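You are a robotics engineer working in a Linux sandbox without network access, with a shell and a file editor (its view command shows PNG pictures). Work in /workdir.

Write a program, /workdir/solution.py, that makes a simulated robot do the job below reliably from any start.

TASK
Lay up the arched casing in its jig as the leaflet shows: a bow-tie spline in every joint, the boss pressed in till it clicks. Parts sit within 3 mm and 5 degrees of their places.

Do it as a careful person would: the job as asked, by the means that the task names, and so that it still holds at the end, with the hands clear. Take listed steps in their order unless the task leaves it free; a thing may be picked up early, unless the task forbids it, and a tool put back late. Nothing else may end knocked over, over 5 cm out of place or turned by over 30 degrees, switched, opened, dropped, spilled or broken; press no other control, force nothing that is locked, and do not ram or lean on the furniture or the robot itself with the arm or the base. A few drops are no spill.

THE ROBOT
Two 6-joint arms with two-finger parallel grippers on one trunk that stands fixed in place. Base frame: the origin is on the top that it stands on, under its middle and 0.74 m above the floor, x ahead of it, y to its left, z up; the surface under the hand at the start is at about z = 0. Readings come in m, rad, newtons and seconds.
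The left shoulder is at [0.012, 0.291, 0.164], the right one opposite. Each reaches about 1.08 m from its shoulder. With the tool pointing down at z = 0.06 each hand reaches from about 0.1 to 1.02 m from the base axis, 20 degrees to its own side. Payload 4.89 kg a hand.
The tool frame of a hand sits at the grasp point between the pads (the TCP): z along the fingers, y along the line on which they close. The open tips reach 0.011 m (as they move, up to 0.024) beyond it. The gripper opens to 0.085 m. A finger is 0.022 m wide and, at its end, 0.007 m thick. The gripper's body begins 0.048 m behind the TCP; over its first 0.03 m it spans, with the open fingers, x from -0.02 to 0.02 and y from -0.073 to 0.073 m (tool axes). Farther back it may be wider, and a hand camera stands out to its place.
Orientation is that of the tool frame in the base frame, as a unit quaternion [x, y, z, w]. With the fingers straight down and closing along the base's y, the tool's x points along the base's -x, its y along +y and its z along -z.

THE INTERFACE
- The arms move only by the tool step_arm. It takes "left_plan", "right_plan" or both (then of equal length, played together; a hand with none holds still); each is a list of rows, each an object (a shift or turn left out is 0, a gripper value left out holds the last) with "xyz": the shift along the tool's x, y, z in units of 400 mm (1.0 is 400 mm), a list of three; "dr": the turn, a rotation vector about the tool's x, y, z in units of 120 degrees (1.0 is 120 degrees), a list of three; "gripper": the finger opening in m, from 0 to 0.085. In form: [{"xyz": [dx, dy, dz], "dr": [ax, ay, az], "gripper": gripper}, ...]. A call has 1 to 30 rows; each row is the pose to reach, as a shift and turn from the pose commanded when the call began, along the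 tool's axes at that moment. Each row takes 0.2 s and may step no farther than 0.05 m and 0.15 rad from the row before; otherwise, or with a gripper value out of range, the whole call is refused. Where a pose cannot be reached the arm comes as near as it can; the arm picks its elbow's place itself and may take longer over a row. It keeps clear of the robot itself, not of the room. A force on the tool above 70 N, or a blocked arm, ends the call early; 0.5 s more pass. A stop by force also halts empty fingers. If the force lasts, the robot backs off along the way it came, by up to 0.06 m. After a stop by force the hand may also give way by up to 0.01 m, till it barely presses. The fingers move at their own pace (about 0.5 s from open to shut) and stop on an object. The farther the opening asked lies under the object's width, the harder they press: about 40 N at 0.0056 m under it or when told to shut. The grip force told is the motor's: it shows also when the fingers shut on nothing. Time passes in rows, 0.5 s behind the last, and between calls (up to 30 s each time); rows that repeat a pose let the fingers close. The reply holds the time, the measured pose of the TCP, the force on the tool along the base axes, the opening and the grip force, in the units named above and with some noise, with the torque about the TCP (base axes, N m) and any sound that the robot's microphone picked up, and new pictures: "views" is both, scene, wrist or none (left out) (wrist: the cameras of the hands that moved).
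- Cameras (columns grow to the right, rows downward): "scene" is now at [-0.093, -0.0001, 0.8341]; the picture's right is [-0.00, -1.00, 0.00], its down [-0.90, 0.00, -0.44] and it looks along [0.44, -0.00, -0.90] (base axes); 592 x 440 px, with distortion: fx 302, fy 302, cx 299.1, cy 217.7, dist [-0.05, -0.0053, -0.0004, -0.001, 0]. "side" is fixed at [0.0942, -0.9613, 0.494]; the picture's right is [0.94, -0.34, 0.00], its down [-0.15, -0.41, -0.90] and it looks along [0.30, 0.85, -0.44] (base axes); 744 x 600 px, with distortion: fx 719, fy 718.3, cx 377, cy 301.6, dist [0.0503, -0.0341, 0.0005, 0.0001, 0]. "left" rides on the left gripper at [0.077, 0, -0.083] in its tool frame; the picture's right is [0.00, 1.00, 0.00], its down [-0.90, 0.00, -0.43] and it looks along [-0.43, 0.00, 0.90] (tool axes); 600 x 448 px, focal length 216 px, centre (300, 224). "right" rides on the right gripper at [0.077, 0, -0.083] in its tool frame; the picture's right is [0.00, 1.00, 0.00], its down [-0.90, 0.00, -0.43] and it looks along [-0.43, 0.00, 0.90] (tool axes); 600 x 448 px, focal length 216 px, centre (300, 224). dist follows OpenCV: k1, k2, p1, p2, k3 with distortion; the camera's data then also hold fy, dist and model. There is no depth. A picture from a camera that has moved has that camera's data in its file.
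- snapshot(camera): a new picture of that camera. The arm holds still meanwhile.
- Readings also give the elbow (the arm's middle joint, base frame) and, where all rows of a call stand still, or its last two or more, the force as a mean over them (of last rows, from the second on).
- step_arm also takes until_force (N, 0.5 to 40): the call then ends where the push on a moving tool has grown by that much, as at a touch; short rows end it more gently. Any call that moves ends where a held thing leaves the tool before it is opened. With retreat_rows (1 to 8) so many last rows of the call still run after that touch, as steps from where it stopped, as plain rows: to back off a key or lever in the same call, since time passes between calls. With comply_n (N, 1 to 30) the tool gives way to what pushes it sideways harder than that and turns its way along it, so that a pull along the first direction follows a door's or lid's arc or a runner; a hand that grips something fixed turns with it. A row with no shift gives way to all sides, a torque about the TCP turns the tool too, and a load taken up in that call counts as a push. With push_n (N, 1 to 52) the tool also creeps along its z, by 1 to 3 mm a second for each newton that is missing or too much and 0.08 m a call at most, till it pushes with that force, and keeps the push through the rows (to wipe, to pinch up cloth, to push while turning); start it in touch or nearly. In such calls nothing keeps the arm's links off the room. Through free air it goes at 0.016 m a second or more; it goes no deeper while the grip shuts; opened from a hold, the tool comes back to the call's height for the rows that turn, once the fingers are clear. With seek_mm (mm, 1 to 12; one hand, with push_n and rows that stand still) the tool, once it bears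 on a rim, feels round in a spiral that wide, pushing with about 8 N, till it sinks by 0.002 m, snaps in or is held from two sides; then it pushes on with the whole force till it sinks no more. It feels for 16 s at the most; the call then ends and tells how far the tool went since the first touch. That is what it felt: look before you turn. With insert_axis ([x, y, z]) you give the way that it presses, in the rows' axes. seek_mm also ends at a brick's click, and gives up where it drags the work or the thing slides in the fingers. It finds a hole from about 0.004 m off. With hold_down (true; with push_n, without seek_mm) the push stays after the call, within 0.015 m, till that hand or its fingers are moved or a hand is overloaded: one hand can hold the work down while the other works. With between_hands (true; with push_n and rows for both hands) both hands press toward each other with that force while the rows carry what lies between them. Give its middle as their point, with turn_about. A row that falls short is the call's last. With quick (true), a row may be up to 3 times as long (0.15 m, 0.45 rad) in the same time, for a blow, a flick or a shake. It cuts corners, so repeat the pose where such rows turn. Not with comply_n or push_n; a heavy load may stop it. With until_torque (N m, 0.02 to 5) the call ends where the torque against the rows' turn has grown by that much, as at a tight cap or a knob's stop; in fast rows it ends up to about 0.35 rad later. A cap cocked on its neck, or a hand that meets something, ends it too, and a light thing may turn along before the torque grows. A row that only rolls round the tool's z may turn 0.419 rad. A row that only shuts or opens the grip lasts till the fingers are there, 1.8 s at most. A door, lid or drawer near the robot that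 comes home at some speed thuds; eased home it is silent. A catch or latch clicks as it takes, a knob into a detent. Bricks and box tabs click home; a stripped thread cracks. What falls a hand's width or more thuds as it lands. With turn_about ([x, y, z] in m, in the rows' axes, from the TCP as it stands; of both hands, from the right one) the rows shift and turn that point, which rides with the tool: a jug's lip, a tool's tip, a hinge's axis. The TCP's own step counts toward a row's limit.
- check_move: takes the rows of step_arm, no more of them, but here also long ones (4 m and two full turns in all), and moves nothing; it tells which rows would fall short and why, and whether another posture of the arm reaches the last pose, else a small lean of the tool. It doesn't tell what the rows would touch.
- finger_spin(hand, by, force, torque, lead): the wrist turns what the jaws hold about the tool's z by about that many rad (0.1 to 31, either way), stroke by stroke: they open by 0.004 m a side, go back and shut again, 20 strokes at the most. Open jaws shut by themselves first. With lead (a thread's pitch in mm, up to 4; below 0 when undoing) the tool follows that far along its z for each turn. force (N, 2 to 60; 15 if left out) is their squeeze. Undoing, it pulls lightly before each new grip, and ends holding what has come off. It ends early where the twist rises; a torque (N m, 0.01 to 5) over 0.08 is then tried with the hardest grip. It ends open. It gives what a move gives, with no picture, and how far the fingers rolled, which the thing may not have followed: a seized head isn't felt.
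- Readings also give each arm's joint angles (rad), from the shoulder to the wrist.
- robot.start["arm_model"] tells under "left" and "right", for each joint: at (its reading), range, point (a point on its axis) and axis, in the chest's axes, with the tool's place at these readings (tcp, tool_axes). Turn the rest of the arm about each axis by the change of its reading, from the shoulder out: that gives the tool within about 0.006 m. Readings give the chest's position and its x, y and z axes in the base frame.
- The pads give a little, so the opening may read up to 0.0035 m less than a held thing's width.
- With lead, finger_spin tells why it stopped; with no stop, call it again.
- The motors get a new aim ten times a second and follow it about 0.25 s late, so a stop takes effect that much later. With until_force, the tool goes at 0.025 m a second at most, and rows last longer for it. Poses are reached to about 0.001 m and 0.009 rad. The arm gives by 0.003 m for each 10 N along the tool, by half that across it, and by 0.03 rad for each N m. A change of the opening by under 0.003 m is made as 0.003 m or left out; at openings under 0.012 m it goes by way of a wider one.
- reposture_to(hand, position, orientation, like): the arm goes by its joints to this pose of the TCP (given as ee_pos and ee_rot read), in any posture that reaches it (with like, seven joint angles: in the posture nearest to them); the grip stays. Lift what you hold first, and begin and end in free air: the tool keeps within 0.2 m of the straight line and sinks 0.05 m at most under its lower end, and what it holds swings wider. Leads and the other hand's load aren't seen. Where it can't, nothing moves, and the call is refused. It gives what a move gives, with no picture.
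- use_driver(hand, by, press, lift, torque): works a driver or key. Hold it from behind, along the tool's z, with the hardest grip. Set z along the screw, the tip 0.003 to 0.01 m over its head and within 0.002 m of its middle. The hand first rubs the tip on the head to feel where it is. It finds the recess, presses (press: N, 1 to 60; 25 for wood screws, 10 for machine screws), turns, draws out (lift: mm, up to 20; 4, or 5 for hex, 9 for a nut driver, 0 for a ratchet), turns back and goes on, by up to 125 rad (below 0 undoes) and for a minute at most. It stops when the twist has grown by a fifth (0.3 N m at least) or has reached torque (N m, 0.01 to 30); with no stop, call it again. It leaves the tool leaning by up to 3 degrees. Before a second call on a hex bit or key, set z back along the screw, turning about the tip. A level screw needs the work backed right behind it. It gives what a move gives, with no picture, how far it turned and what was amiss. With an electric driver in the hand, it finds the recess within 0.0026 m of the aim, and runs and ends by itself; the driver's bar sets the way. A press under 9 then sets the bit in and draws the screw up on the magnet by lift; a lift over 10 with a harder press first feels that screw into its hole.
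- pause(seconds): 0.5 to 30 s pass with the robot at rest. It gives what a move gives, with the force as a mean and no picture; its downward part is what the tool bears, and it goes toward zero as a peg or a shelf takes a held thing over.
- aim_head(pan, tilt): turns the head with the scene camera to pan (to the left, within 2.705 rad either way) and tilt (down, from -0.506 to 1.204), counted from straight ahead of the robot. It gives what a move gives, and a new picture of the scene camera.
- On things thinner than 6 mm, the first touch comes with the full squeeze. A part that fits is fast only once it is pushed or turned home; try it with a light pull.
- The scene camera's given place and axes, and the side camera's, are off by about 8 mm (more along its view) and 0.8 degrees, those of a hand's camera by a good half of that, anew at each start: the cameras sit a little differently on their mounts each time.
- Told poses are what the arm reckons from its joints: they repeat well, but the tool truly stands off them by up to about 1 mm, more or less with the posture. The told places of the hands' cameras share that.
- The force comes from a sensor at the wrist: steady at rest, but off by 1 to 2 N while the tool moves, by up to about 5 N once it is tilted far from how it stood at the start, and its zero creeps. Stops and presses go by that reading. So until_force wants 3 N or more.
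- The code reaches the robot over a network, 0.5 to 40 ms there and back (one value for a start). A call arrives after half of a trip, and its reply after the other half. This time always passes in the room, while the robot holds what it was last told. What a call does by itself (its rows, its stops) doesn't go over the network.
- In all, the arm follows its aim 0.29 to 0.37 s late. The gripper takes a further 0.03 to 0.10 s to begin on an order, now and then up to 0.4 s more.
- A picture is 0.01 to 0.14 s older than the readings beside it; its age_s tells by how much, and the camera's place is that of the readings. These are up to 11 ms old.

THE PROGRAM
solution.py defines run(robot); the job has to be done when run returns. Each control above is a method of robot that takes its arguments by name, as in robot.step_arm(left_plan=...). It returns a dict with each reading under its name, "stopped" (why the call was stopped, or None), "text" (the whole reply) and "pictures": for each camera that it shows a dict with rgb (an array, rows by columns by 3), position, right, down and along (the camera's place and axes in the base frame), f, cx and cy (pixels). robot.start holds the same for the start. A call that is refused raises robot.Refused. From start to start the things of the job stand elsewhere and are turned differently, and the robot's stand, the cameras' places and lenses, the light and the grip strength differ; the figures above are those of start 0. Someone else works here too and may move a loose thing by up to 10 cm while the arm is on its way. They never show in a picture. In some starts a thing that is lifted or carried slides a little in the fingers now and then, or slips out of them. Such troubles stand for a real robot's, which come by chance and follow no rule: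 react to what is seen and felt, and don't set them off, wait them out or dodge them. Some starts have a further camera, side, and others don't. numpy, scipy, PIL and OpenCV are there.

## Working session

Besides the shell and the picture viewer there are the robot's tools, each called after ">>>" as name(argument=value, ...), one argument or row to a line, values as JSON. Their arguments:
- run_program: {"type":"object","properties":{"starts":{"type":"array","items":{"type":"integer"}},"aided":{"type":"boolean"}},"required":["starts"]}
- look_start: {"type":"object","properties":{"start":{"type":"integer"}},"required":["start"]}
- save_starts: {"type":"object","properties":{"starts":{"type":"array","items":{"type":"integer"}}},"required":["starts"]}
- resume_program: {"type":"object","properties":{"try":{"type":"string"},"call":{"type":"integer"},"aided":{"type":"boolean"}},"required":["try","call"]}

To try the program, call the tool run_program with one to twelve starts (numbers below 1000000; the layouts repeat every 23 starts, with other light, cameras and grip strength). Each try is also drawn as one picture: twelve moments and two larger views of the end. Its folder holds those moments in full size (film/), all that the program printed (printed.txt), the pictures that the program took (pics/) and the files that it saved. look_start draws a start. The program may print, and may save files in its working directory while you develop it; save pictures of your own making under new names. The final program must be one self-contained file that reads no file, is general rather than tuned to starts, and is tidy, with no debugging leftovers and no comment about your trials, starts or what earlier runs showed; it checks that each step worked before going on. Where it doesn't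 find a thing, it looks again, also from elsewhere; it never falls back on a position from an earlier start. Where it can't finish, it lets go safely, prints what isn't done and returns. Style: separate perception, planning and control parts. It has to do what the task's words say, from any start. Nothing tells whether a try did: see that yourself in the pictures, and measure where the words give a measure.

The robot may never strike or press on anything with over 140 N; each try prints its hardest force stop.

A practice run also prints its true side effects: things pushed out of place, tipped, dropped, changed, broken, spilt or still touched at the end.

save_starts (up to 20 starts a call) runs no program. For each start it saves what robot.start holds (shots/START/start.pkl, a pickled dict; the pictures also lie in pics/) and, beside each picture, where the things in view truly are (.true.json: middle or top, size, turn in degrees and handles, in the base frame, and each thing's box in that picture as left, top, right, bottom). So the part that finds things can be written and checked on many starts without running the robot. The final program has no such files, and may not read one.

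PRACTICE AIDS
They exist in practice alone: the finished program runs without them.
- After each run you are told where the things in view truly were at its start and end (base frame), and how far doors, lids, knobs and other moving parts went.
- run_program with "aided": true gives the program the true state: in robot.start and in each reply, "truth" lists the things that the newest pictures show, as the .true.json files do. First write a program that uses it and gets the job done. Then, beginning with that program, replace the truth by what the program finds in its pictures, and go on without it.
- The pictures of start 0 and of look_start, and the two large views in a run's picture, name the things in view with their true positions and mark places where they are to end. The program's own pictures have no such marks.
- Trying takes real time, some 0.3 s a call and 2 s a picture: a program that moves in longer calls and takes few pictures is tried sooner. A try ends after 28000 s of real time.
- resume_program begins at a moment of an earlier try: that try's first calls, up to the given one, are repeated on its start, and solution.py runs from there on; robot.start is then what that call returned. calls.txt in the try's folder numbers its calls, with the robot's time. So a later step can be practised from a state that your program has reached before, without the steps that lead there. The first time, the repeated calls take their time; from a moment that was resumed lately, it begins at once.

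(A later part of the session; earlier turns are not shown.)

>>> run_program(
  starts=[103,104,105,106,107,108,109,110,111,112,113,114],
  aided=false,
)

```text
start 103: the program ran to its end; ended at 662 s after 378 calls; force stops 0; side effects: none; picture: runs/030_start103/film.png
truly, at the start (base frame, m): tapered keystone middle [0.434, -0.467, 0.015], turned -150.0 degrees; reeded impost block middle [0.652, -0.363, 0.011], turned -67.0 degrees; reeded impost block middle [0.323, -0.557, 0.011], turned 47.0 degrees; curved casing segment middle [0.149, 0.178, 0.011], turned 66.0 degrees; curved casing segment middle [0.189, 0.362, 0.011], turned -87.0 degrees; curved casing segment middle [0.421, 0.277, 0.011], turned 176.0 degrees; curved casing segment middle [0.454, 0.454, 0.011], turned 47.0 degrees; bow-tie spline middle [0.39, -0.324, 0.012], turned 120.0 degrees; bow-tie spline middle [0.132, -0.008, 0.012], turned 113.0 degrees; bow-tie spline middle [0.524, -0.317, 0.012], turned -130.0 degrees; bow-tie spline middle [0.357, -0.396, 0.012], turned 178.0 degrees; bow-tie spline middle [0.195, -0.501, 0.012], turned -122.0 degrees; bow-tie spline middle [0.27, -0.373, 0.012], turned 80.0 degrees; round walnut boss middle [0.176, -0.37, 0.01], turned -140.0 degrees; leaflet middle [0.615, -0.04, 0.133], turned -84.0 degrees; glued panel middle [0.4, -0.88, 0.07], turned 0.0 degrees
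truly, at the end (base frame, m): tapered keystone middle [0.422, -0.03, 0.033], turned -90.0 degrees; reeded impost block middle [0.232, -0.184, 0.029], turned -90.0 degrees; reeded impost block middle [0.231, 0.124, 0.029], turned -90.0 degrees; curved casing segment middle [0.387, -0.104, 0.029], turned -119.0 degrees; curved casing segment middle [0.387, 0.043, 0.029], turned -61.0 degrees; curved casing segment middle [0.308, -0.171, 0.029], turned -160.0 degrees; curved casing segment middle [0.307, 0.111, 0.029], turned -20.0 degrees; bow-tie spline middle [0.257, -0.184, 0.042], turned -90.0 degrees; bow-tie spline middle [0.255, 0.124, 0.042], turned 90.0 degrees; bow-tie spline middle [0.408, -0.054, 0.042], turned 171.0 degrees; bow-tie spline middle [0.356, -0.147, 0.042], turned 130.0 degrees; bow-tie spline middle [0.408, -0.006, 0.042], turned 10.0 degrees; bow-tie spline middle [0.355, 0.088, 0.042], turned 49.0 degrees; round walnut boss middle [0.445, -0.03, 0.05], turned 111.0 degrees
The casing is laid up, and the boss is home.

start 104: the program ran to its end; ended at 739 s after 423 calls; force stops 0; side effects: none; picture: runs/030_start104/film.png
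truly, at the start (base frame, m): tapered keystone middle [0.157, -0.262, 0.015], turned 131.0 degrees; reeded impost block middle [0.306, -0.563, 0.011], turned -65.0 degrees; reeded impost block middle [0.53, -0.393, 0.011], turned -84.0 degrees; curved casing segment middle [0.04, 0.169, 0.011], turned -172.0 degrees; curved casing segment middle [0.203, 0.33, 0.011], turned 76.0 degrees; curved casing segment middle [0.405, 0.266, 0.011], turned -31.0 degrees; curved casing segment middle [0.545, 0.37, 0.011], turned 102.0 degrees; bow-tie spline middle [0.273, -0.33, 0.012], turned 13.0 degrees; bow-tie spline middle [0.43, -0.314, 0.012], turned 135.0 degrees; bow-tie spline middle [0.623, -0.36, 0.012], turned -32.0 degrees; bow-tie spline middle [0.324, -0.405, 0.012], turned 57.0 degrees; bow-tie spline middle [0.259, -0.44, 0.012], turned 173.0 degrees; bow-tie spline middle [0.539, -0.257, 0.012], turned 122.0 degrees; round walnut boss middle [0.354, -0.312, 0.01], turned -62.0 degrees; leaflet middle [0.603, 0.005, 0.133], turned -89.0 degrees
truly, at the end (base frame, m): tapered keystone middle [0.422, -0.03, 0.033], turned -90.0 degrees; reeded impost block middle [0.233, -0.184, 0.029], turned -90.0 degrees; reeded impost block middle [0.232, 0.124, 0.029], turned -90.0 degrees; curved casing segment middle [0.387, -0.104, 0.029], turned -119.0 degrees; curved casing segment middle [0.387, 0.044, 0.029], turned -61.0 degrees; curved casing segment middle [0.308, -0.171, 0.029], turned -160.0 degrees; curved casing segment middle [0.308, 0.111, 0.029], turned -20.0 degrees; bow-tie spline middle [0.356, 0.087, 0.042], turned 50.0 degrees; bow-tie spline middle [0.257, -0.184, 0.042], turned -90.0 degrees; bow-tie spline middle [0.408, -0.054, 0.042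], turned 171.0 degrees; bow-tie spline middle [0.357, -0.147, 0.042], turned -49.0 degrees; bow-tie spline middle [0.408, -0.006, 0.042], turned -170.0 degrees; bow-tie spline middle [0.256, 0.124, 0.042], turned 90.0 degrees; round walnut boss middle [0.445, -0.03, 0.05], turned -177.0 degrees
The casing is laid up, and the boss is home.

start 105: the program ran to its end; ended at 677 s after 390 calls; force stops 0; side effects: none; picture: runs/030_start105/film.png
truly, at the start (base frame, m): tapered keystone middle [0.348, -0.363, 0.015], turned 145.0 degrees; reeded impost block middle [0.235, -0.442, 0.011], turned 2.0 degrees; reeded impost block middle [0.617, -0.39, 0.011], turned -16.0 degrees; curved casing segment middle [0.276, 0.254, 0.011], turned 32.0 degrees; curved casing segment middle [0.205, 0.371, 0.011], turned -171.0 degrees; curved casing segment middle [0.443, 0.204, 0.011], turned -10.0 degrees; curved casing segment middle [0.452, 0.328, 0.011], turned -9.0 degrees; bow-tie spline middle [0.114, -0.165, 0.012], turned -100.0 degrees; bow-tie spline middle [0.26, -0.506, 0.012], turned -12.0 degrees; bow-tie spline middle [0.177, -0.354, 0.012], turned 76.0 degrees; bow-tie spline middle [0.434, -0.414, 0.012], turned -165.0 degrees; bow-tie spline middle [0.35, -0.576, 0.012], turned 126.0 degrees; bow-tie spline middle [0.233, -0.358, 0.012], turned 85.0 degrees; round walnut boss middle [0.137, -0.564, 0.01], turned 175.0 degrees; glued panel middle [0.4, -0.93, 0.07], turned 0.0 degrees; leaflet middle [0.622, -0.066, 0.133], turned -90.0 degrees
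truly, at the end (base frame, m): tapered keystone middle [0.422, -0.08, 0.033], turned -90.0 degrees; reeded impost block middle [0.231, 0.074, 0.029], turned -90.0 degrees; reeded impost block middle [0.233, -0.233, 0.029], turned -90.0 degrees; curved casing segment middle [0.308, -0.221, 0.029], turned -160.0 degrees; curved casing segment middle [0.387, -0.006, 0.029], turned -61.0 degrees; curved casing segment middle [0.387, -0.153, 0.029], turned -119.0 degrees; curved casing segment middle [0.307, 0.062, 0.029], turned -20.0 degrees; bow-tie spline middle [0.257, -0.234, 0.042], turned 90.0 degrees; bow-tie spline middle [0.255, 0.075, 0.042], turned -90.0 degrees; bow-tie spline middle [0.408, -0.055, 0.042], turned -171.0 degrees; bow-tie spline middle [0.356, -0.197, 0.042], turned 130.0 degrees; bow-tie spline middle [0.408, -0.104, 0.042], turned -10.0 degrees; bow-tie spline middle [0.356, 0.038, 0.042], turned -130.0 degrees; round walnut boss middle [0.445, -0.08, 0.05], turned 115.0 degrees
The casing is laid up, and the boss is home.

start 106: the program ran to its end; ended at 751 s after 432 calls; force stops 0; side effects: none; picture: runs/030_start106/film.png
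truly, at the start (base frame, m): tapered keystone middle [0.103, -0.068, 0.015], turned 68.0 degrees; reeded impost block middle [0.206, -0.351, 0.011], turned 79.0 degrees; reeded impost block middle [0.612, -0.386, 0.011], turned 45.0 degrees; curved casing segment middle [0.518, 0.475, 0.011], turned 149.0 degrees; curved casing segment middle [0.217, 0.42, 0.011], turned -180.0 degrees; curved casing segment middle [0.422, 0.358, 0.011], turned -8.0 degrees; curved casing segment middle [0.243, 0.58, 0.011], turned 18.0 degrees; bow-tie spline middle [0.105, -0.195, 0.012], turned 93.0 degrees; bow-tie spline middle [0.255, -0.15, 0.012], turned -90.0 degrees; bow-tie spline middle [0.458, -0.204, 0.012], turned 143.0 degrees; bow-tie spline middle [0.519, -0.158, 0.012], turned 23.0 degrees; bow-tie spline middle [0.284, -0.321, 0.012], turned 102.0 degrees; bow-tie spline middle [0.417, -0.28, 0.012], turned 54.0 degrees; round walnut boss middle [0.372, -0.399, 0.01], turned 136.0 degrees; leaflet middle [0.619, 0.104, 0.133], turned -93.0 degrees
truly, at the end (base frame, m): tapered keystone middle [0.422, 0.07, 0.033], turned -90.0 degrees; reeded impost block middle [0.231, -0.084, 0.029], turned -90.0 degrees; reeded impost block middle [0.232, 0.224, 0.029], turned -90.0 degrees; curved casing segment middle [0.308, 0.211, 0.029], turned -20.0 degrees; curved casing segment middle [0.387, -0.003, 0.029], turned -119.0 degrees; curved casing segment middle [0.308, -0.071, 0.029], turned -160.0 degrees; curved casing segment middle [0.387, 0.144, 0.029], turned -61.0 degrees; bow-tie spline middle [0.356, -0.047, 0.042], turned -50.0 degrees; bow-tie spline middle [0.409, 0.094, 0.042], turned -171.0 degrees; bow-tie spline middle [0.409, 0.046, 0.042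], turned -9.0 degrees; bow-tie spline middle [0.255, -0.084, 0.042], turned -90.0 degrees; bow-tie spline middle [0.357, 0.187, 0.042], turned 50.0 degrees; bow-tie spline middle [0.256, 0.224, 0.042], turned 90.0 degrees; round walnut boss middle [0.445, 0.07, 0.05], turned 39.0 degrees
The casing is laid up, and the boss is home.

start 107: the program ran to its end; ended at 691 s after 389 calls; force stops 0; side effects: none; picture: runs/030_start107/film.png
truly, at the start (base frame, m): tapered keystone middle [0.136, -0.253, 0.015], turned -85.0 degrees; reeded impost block middle [0.538, -0.35, 0.011], turned -70.0 degrees; reeded impost block middle [0.296, -0.266, 0.011], turned -102.0 degrees; curved casing segment middle [0.238, 0.334, 0.011], turned 18.0 degrees; curved casing segment middle [0.35, 0.514, 0.011], turned -146.0 degrees; curved casing segment middle [0.401, 0.297, 0.011], turned -4.0 degrees; curved casing segment middle [0.581, 0.39, 0.011], turned 115.0 degrees; bow-tie spline middle [0.229, -0.498, 0.012], turned -81.0 degrees; bow-tie spline middle [0.371, -0.528, 0.012], turned 93.0 degrees; bow-tie spline middle [0.385, -0.328, 0.012], turned -37.0 degrees; bow-tie spline middle [0.417, -0.209, 0.012], turned -127.0 degrees; bow-tie spline middle [0.31, -0.423, 0.012], turned -21.0 degrees; bow-tie spline middle [0.468, -0.326, 0.012], turned -139.0 degrees; round walnut boss middle [0.427, -0.501, 0.01], turned 88.0 degrees; leaflet middle [0.628, 0.021, 0.133], turned -92.0 degrees
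truly, at the end (base frame, m): tapered keystone middle [0.422, 0.02, 0.033], turned -90.0 degrees; reeded impost block middle [0.232, 0.174, 0.029], turned -90.0 degrees; reeded impost block middle [0.233, -0.134, 0.029], turned -90.0 degrees; curved casing segment middle [0.387, 0.094, 0.029], turned -61.0 degrees; curved casing segment middle [0.308, 0.161, 0.029], turned -20.0 degrees; curved casing segment middle [0.309, -0.121, 0.029], turned -159.0 degrees; curved casing segment middle [0.388, -0.053, 0.029], turned -119.0 degrees; bow-tie spline middle [0.408, 0.045, 0.042], turned 9.0 degrees; bow-tie spline middle [0.408, -0.004, 0.042], turned -9.0 degrees; bow-tie spline middle [0.257, -0.134, 0.042], turned 90.0 degrees; bow-tie spline middle [0.356, 0.137, 0.042], turned -130.0 degrees; bow-tie spline middle [0.256, 0.174, 0.042], turned -90.0 degrees; bow-tie spline middle [0.357, -0.097, 0.042], turned 131.0 degrees; round walnut boss middle [0.445, 0.02, 0.05], turned 5.0 degrees
The casing is laid up, and the boss is home.

start 108: the program ran to its end; ended at 616 s after 360 calls; force stops 0; side effects: none; picture: runs/030_start108/film.png
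truly, at the start (base frame, m): tapered keystone middle [0.343, -0.47, 0.015], turned 104.0 degrees; reeded impost block middle [0.383, -0.238, 0.011], turned 54.0 degrees; reeded impost block middle [0.621, -0.238, 0.011], turned 70.0 degrees; curved casing segment middle [0.206, 0.374, 0.011], turned 1.0 degrees; curved casing segment middle [0.234, 0.544, 0.011], turned 138.0 degrees; curved casing segment middle [0.482, 0.371, 0.011], turned -130.0 degrees; curved casing segment middle [0.455, 0.524, 0.011], turned -113.0 degrees; bow-tie spline middle [0.248, -0.237, 0.012], turned 37.0 degrees; bow-tie spline middle [0.116, -0.298, 0.012], turned 153.0 degrees; bow-tie spline middle [0.478, -0.301, 0.012], turned 82.0 degrees; bow-tie spline middle [0.125, 0.006, 0.012], turned -154.0 degrees; bow-tie spline middle [0.279, -0.348, 0.012], turned 180.0 degrees; bow-tie spline middle [0.45, -0.42, 0.012], turned 105.0 degrees; round walnut boss middle [0.364, -0.321, 0.01], turned -54.0 degrees; leaflet middle [0.606, 0.058, 0.133], turned -94.0 degrees
truly, at the end (base frame, m): tapered keystone middle [0.422, 0.07, 0.033], turned -90.0 degrees; reeded impost block middle [0.232, -0.084, 0.029], turned -90.0 degrees; reeded impost block middle [0.231, 0.224, 0.029], turned -90.0 degrees; curved casing segment middle [0.308, -0.071, 0.029], turned -160.0 degrees; curved casing segment middle [0.387, 0.144, 0.029], turned -61.0 degrees; curved casing segment middle [0.387, -0.004, 0.029], turned -119.0 degrees; curved casing segment middle [0.307, 0.211, 0.029], turned -20.0 degrees; bow-tie spline middle [0.256, -0.084, 0.042], turned -90.0 degrees; bow-tie spline middle [0.408, 0.094, 0.042], turned -171.0 degrees; bow-tie spline middle [0.408, 0.045, 0.042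], turned -9.0 degrees; bow-tie spline middle [0.255, 0.225, 0.042], turned -89.0 degrees; bow-tie spline middle [0.356, -0.047, 0.042], turned -50.0 degrees; bow-tie spline middle [0.355, 0.188, 0.042], turned 50.0 degrees; round walnut boss middle [0.445, 0.07, 0.05], turned -140.0 degrees
The casing is laid up, and the boss is home.

start 109: the program ran to its end; ended at 644 s after 366 calls; force stops 0; side effects: none; picture: runs/030_start109/film.png
truly, at the start (base frame, m): tapered keystone middle [0.351, -0.272, 0.015], turned 112.0 degrees; reeded impost block middle [0.351, -0.419, 0.011], turned 55.0 degrees; reeded impost block middle [0.553, -0.307, 0.011], turned -143.0 degrees; curved casing segment middle [0.113, 0.286, 0.011], turned -141.0 degrees; curved casing segment middle [0.216, 0.467, 0.011], turned 144.0 degrees; curved casing segment middle [0.322, 0.316, 0.011], turned 177.0 degrees; curved casing segment middle [0.398, 0.461, 0.011], turned 143.0 degrees; bow-tie spline middle [0.355, -0.353, 0.012], turned 81.0 degrees; bow-tie spline middle [0.475, -0.487, 0.012], turned 120.0 degrees; bow-tie spline middle [0.106, -0.253, 0.012], turned -180.0 degrees; bow-tie spline middle [0.206, -0.414, 0.012], turned 160.0 degrees; bow-tie spline middle [0.12, -0.146, 0.012], turned -124.0 degrees; bow-tie spline middle [0.448, -0.351, 0.012], turned 32.0 degrees; round walnut boss middle [0.057, -0.28, 0.01], turned -159.0 degrees; leaflet middle [0.625, 0.006, 0.133], turned -87.0 degrees; glued panel middle [0.4, -0.83, 0.07], turned 0.0 degrees
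truly, at the end (base frame, m): tapered keystone middle [0.422, 0.02, 0.033], turned -90.0 degrees; reeded impost block middle [0.231, 0.174, 0.029], turned -90.0 degrees; reeded impost block middle [0.233, -0.134, 0.029], turned -90.0 degrees; curved casing segment middle [0.387, 0.094, 0.029], turned -61.0 degrees; curved casing segment middle [0.307, 0.161, 0.029], turned -20.0 degrees; curved casing segment middle [0.308, -0.121, 0.029], turned -160.0 degrees; curved casing segment middle [0.387, -0.054, 0.029], turned -119.0 degrees; bow-tie spline middle [0.356, -0.097, 0.042], turned -49.0 degrees; bow-tie spline middle [0.255, 0.174, 0.042], turned 90.0 degrees; bow-tie spline middle [0.355, 0.138, 0.042], turned -130.0 degrees; bow-tie spline middle [0.408, 0.044, 0.042], turned -170.0 degrees; bow-tie spline middle [0.257, -0.134, 0.042], turned 90.0 degrees; bow-tie spline middle [0.408, -0.004, 0.042], turned -9.0 degrees; round walnut boss middle [0.445, 0.02, 0.05], turned 112.0 degrees
The casing is laid up, and the boss is home.

start 110: the program ran to its end; ended at 581 s after 364 calls; force stops 0; side effects: none; picture: runs/030_start110/film.png
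truly, at the start (base frame, m): tapered keystone middle [0.547, -0.431, 0.015], turned 137.0 degrees; reeded impost block middle [0.391, -0.643, 0.011], turned 174.0 degrees; reeded impost block middle [0.485, -0.597, 0.011], turned 4.0 degrees; curved casing segment middle [0.258, 0.189, 0.011], turned -58.0 degrees; curved casing segment middle [0.118, 0.177, 0.011], turned 43.0 degrees; curved casing segment middle [0.398, 0.158, 0.011], turned 0.0 degrees; curved casing segment middle [0.384, 0.349, 0.011], turned -61.0 degrees; bow-tie spline middle [0.142, -0.151, 0.012], turned -120.0 degrees; bow-tie spline middle [0.234, -0.476, 0.012], turned -131.0 degrees; bow-tie spline middle [0.285, -0.413, 0.012], turned 145.0 degrees; bow-tie spline middle [0.082, -0.229, 0.012], turned 136.0 degrees; bow-tie spline middle [0.391, -0.389, 0.012], turned 140.0 degrees; bow-tie spline middle [0.334, -0.503, 0.012], turned 152.0 degrees; round walnut boss middle [0.044, -0.567, 0.01], turned -7.0 degrees; leaflet middle [0.626, -0.023, 0.133], turned -88.0 degrees; glued panel middle [0.4, -0.98, 0.07], turned 0.0 degrees
truly, at the end (base frame, m): tapered keystone middle [0.422, -0.129, 0.033], turned -90.0 degrees; reeded impost block middle [0.232, 0.024, 0.029], turned -90.0 degrees; reeded impost block middle [0.232, -0.284, 0.029], turned -90.0 degrees; curved casing segment middle [0.309, -0.27, 0.029], turned -160.0 degrees; curved casing segment middle [0.307, 0.011, 0.029], turned -20.0 degrees; curved casing segment middle [0.388, -0.203, 0.029], turned -119.0 degrees; curved casing segment middle [0.387, -0.056, 0.029], turned -60.0 degrees; bow-tie spline middle [0.256, -0.283, 0.042], turned 90.0 degrees; bow-tie spline middle [0.408, -0.105, 0.042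], turned 9.0 degrees; bow-tie spline middle [0.256, 0.024, 0.042], turned 90.0 degrees; bow-tie spline middle [0.355, -0.013, 0.042], turned 50.0 degrees; bow-tie spline middle [0.357, -0.247, 0.042], turned -49.0 degrees; bow-tie spline middle [0.409, -0.154, 0.042], turned -9.0 degrees; round walnut boss middle [0.445, -0.129, 0.05], turned -113.0 degrees
The casing is laid up, and the boss is home.

start 111: the program ran to its end; ended at 589 s after 365 calls; force stops 0; side effects: none; picture: runs/030_start111/film.png
truly, at the start (base frame, m): tapered keystone middle [0.358, -0.349, 0.015], turned -20.0 degrees; reeded impost block middle [0.163, -0.549, 0.011], turned 113.0 degrees; reeded impost block middle [0.555, -0.425, 0.011], turned 1.0 degrees; curved casing segment middle [0.149, 0.064, 0.011], turned 102.0 degrees; curved casing segment middle [0.286, 0.355, 0.011], turned 68.0 degrees; curved casing segment middle [0.556, 0.308, 0.011], turned -122.0 degrees; curved casing segment middle [0.419, 0.438, 0.011], turned -80.0 degrees; bow-tie spline middle [0.204, -0.431, 0.012], turned 13.0 degrees; bow-tie spline middle [0.197, -0.281, 0.012], turned 13.0 degrees; bow-tie spline middle [0.464, -0.426, 0.012], turned 148.0 degrees; bow-tie spline middle [0.338, -0.544, 0.012], turned -79.0 degrees; bow-tie spline middle [0.172, -0.152, 0.012], turned -152.0 degrees; bow-tie spline middle [0.309, -0.454, 0.012], turned -2.0 degrees; round walnut boss middle [-0.003, -0.316, 0.01], turned -175.0 degrees; leaflet middle [0.61, -0.067, 0.133], turned -90.0 degrees; glued panel middle [0.4, -0.88, 0.07], turned 0.0 degrees
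truly, at the end (base frame, m): tapered keystone middle [0.422, -0.029, 0.033], turned -90.0 degrees; reeded impost block middle [0.232, 0.124, 0.029], turned -90.0 degrees; reeded impost block middle [0.232, -0.184, 0.029], turned -90.0 degrees; curved casing segment middle [0.387, 0.044, 0.029], turned -61.0 degrees; curved casing segment middle [0.308, -0.171, 0.029], turned -160.0 degrees; curved casing segment middle [0.308, 0.111, 0.029], turned -20.0 degrees; curved casing segment middle [0.387, -0.104, 0.029], turned -119.0 degrees; bow-tie spline middle [0.356, -0.148, 0.042], turned 131.0 degrees; bow-tie spline middle [0.256, -0.184, 0.042], turned -90.0 degrees; bow-tie spline middle [0.408, -0.054, 0.042], turned -10.0 degrees; bow-tie spline middle [0.256, 0.124, 0.042], turned -90.0 degrees; bow-tie spline middle [0.408, -0.005, 0.042], turned -171.0 degrees; bow-tie spline middle [0.356, 0.088, 0.042], turned 50.0 degrees; round walnut boss middle [0.445, -0.029, 0.05], turned 128.0 degrees
The casing is laid up, and the boss is home.

start 112: the program ran to its end; ended at 731 s after 424 calls; force stops 0; side effects: none; picture: runs/030_start112/film.png
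truly, at the start (base frame, m): tapered keystone middle [0.575, -0.234, 0.015], turned -45.0 degrees; reeded impost block middle [0.45, -0.254, 0.011], turned 83.0 degrees; reeded impost block middle [0.413, -0.432, 0.011], turned 86.0 degrees; curved casing segment middle [0.084, 0.228, 0.011], turned -146.0 degrees; curved casing segment middle [0.271, 0.439, 0.011], turned 155.0 degrees; curved casing segment middle [0.426, 0.369, 0.011], turned 131.0 degrees; curved casing segment middle [0.595, 0.419, 0.011], turned -139.0 degrees; bow-tie spline middle [0.383, -0.186, 0.012], turned 137.0 degrees; bow-tie spline middle [0.57, -0.357, 0.012], turned -53.0 degrees; bow-tie spline middle [0.306, -0.288, 0.012], turned -64.0 degrees; bow-tie spline middle [0.447, -0.181, 0.012], turned -100.0 degrees; bow-tie spline middle [0.103, -0.102, 0.012], turned -111.0 degrees; bow-tie spline middle [0.318, -0.368, 0.012], turned 136.0 degrees; round walnut boss middle [0.244, -0.322, 0.01], turned -154.0 degrees; leaflet middle [0.63, 0.077, 0.133], turned -89.0 degrees
truly, at the end (base frame, m): tapered keystone middle [0.422, 0.07, 0.033], turned -90.0 degrees; reeded impost block middle [0.232, -0.084, 0.029], turned -90.0 degrees; reeded impost block middle [0.232, 0.225, 0.029], turned -90.0 degrees; curved casing segment middle [0.308, -0.071, 0.029], turned -160.0 degrees; curved casing segment middle [0.309, 0.211, 0.029], turned -20.0 degrees; curved casing segment middle [0.387, -0.004, 0.029], turned -119.0 degrees; curved casing segment middle [0.387, 0.144, 0.029], turned -61.0 degrees; bow-tie spline middle [0.257, -0.084, 0.042], turned -90.0 degrees; bow-tie spline middle [0.408, 0.094, 0.042], turned -171.0 degrees; bow-tie spline middle [0.257, 0.225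, 0.042], turned -90.0 degrees; bow-tie spline middle [0.408, 0.046, 0.042], turned 170.0 degrees; bow-tie spline middle [0.356, -0.047, 0.042], turned 130.0 degrees; bow-tie spline middle [0.356, 0.187, 0.042], turned 49.0 degrees; round walnut boss middle [0.445, 0.07, 0.05], turned 109.0 degrees
The casing is laid up, and the boss is home.

start 113: the program ran to its end; ended at 814 s after 479 calls; force stops 0; side effects: none; picture: runs/030_start113/film.png
truly, at the start (base frame, m): tapered keystone middle [0.604, -0.362, 0.015], turned 165.0 degrees; reeded impost block middle [0.453, -0.508, 0.011], turned -173.0 degrees; reeded impost block middle [0.449, -0.402, 0.011], turned -120.0 degrees; curved casing segment middle [0.122, 0.147, 0.011], turned -97.0 degrees; curved casing segment middle [0.2, 0.358, 0.011], turned -130.0 degrees; curved casing segment middle [0.514, 0.266, 0.011], turned -166.0 degrees; curved casing segment middle [0.424, 0.428, 0.011], turned 82.0 degrees; bow-tie spline middle [0.29, -0.34, 0.012], turned -24.0 degrees; bow-tie spline middle [0.183, -0.467, 0.012], turned 120.0 degrees; bow-tie spline middle [0.366, -0.333, 0.012], turned 57.0 degrees; bow-tie spline middle [0.392, -0.572, 0.012], turned -76.0 degrees; bow-tie spline middle [0.137, -0.563, 0.012], turned 6.0 degrees; bow-tie spline middle [0.431, -0.325, 0.012], turned 115.0 degrees; round walnut boss middle [0.378, -0.473, 0.01], turned 174.0 degrees; glued panel middle [0.4, -0.88, 0.07], turned 0.0 degrees; leaflet middle [0.605, -0.054, 0.133], turned -93.0 degrees
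truly, at the end (base frame, m): tapered keystone middle [0.422, -0.029, 0.033], turned -90.0 degrees; reeded impost block middle [0.231, 0.124, 0.029], turned -90.0 degrees; reeded impost block middle [0.232, -0.184, 0.029], turned -90.0 degrees; curved casing segment middle [0.308, -0.171, 0.029], turned -160.0 degrees; curved casing segment middle [0.387, 0.044, 0.029], turned -61.0 degrees; curved casing segment middle [0.387, -0.104, 0.029], turned -119.0 degrees; curved casing segment middle [0.307, 0.112, 0.029], turned -20.0 degrees; bow-tie spline middle [0.255, 0.124, 0.042], turned -90.0 degrees; bow-tie spline middle [0.356, 0.088, 0.042], turned 50.0 degrees; bow-tie spline middle [0.356, -0.147, 0.042], turned -49.0 degrees; bow-tie spline middle [0.408, -0.054, 0.042], turned 170.0 degrees; bow-tie spline middle [0.408, -0.005, 0.042], turned -171.0 degrees; bow-tie spline middle [0.256, -0.184, 0.042], turned -90.0 degrees; round walnut boss middle [0.445, -0.029, 0.05], turned 115.0 degrees
The casing is laid up, and the boss is home.

start 114: the program ran to its end; ended at 611 s after 357 calls; force stops 0; side effects: none; picture: runs/030_start114/film.png
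truly, at the start (base frame, m): tapered keystone middle [0.5, -0.176, 0.015], turned 61.0 degrees; reeded impost block middle [0.029, -0.299, 0.011], turned 60.0 degrees; reeded impost block middle [0.303, -0.373, 0.011], turned 105.0 degrees; curved casing segment middle [0.225, 0.417, 0.011], turned -89.0 degrees; curved casing segment middle [0.101, 0.606, 0.011], turned -160.0 degrees; curved casing segment middle [0.499, 0.399, 0.011], turned -17.0 degrees; curved casing segment middle [0.462, 0.553, 0.011], turned -91.0 degrees; bow-tie spline middle [-0.008, -0.164, 0.012], turned -34.0 degrees; bow-tie spline middle [0.077, 0.083, 0.012], turned -47.0 degrees; bow-tie spline middle [0.227, -0.165, 0.012], turned -72.0 degrees; bow-tie spline middle [0.099, -0.244, 0.012], turned -18.0 degrees; bow-tie spline middle [0.275, -0.285, 0.012], turned 121.0 degrees; bow-tie spline middle [0.295, -0.205, 0.012], turned 30.0 degrees; round walnut boss middle [0.407, -0.295, 0.01], turned -169.0 degrees; leaflet middle [0.58, 0.124, 0.133], turned -88.0 degrees
truly, at the end (base frame, m): tapered keystone middle [0.372, 0.12, 0.033], turned -90.0 degrees; reeded impost block middle [0.182, 0.274, 0.029], turned -90.0 degrees; reeded impost block middle [0.182, -0.034, 0.029], turned -90.0 degrees; curved casing segment middle [0.258, 0.261, 0.029], turned -20.0 degrees; curved casing segment middle [0.337, 0.194, 0.029], turned -61.0 degrees; curved casing segment middle [0.337, 0.046, 0.029], turned -119.0 degrees; curved casing segment middle [0.258, -0.021, 0.029], turned -160.0 degrees; bow-tie spline middle [0.358, 0.144, 0.042], turned 9.0 degrees; bow-tie spline middle [0.306, 0.237, 0.042], turned -131.0 degrees; bow-tie spline middle [0.206, -0.034, 0.042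], turned 90.0 degrees; bow-tie spline middle [0.206, 0.274, 0.042], turned 90.0 degrees; bow-tie spline middle [0.358, 0.095, 0.042], turned -9.0 degrees; bow-tie spline middle [0.306, 0.002, 0.042], turned -50.0 degrees; round walnut boss middle [0.395, 0.12, 0.05], turned 126.0 degrees
The casing is laid up, and the boss is home.
```

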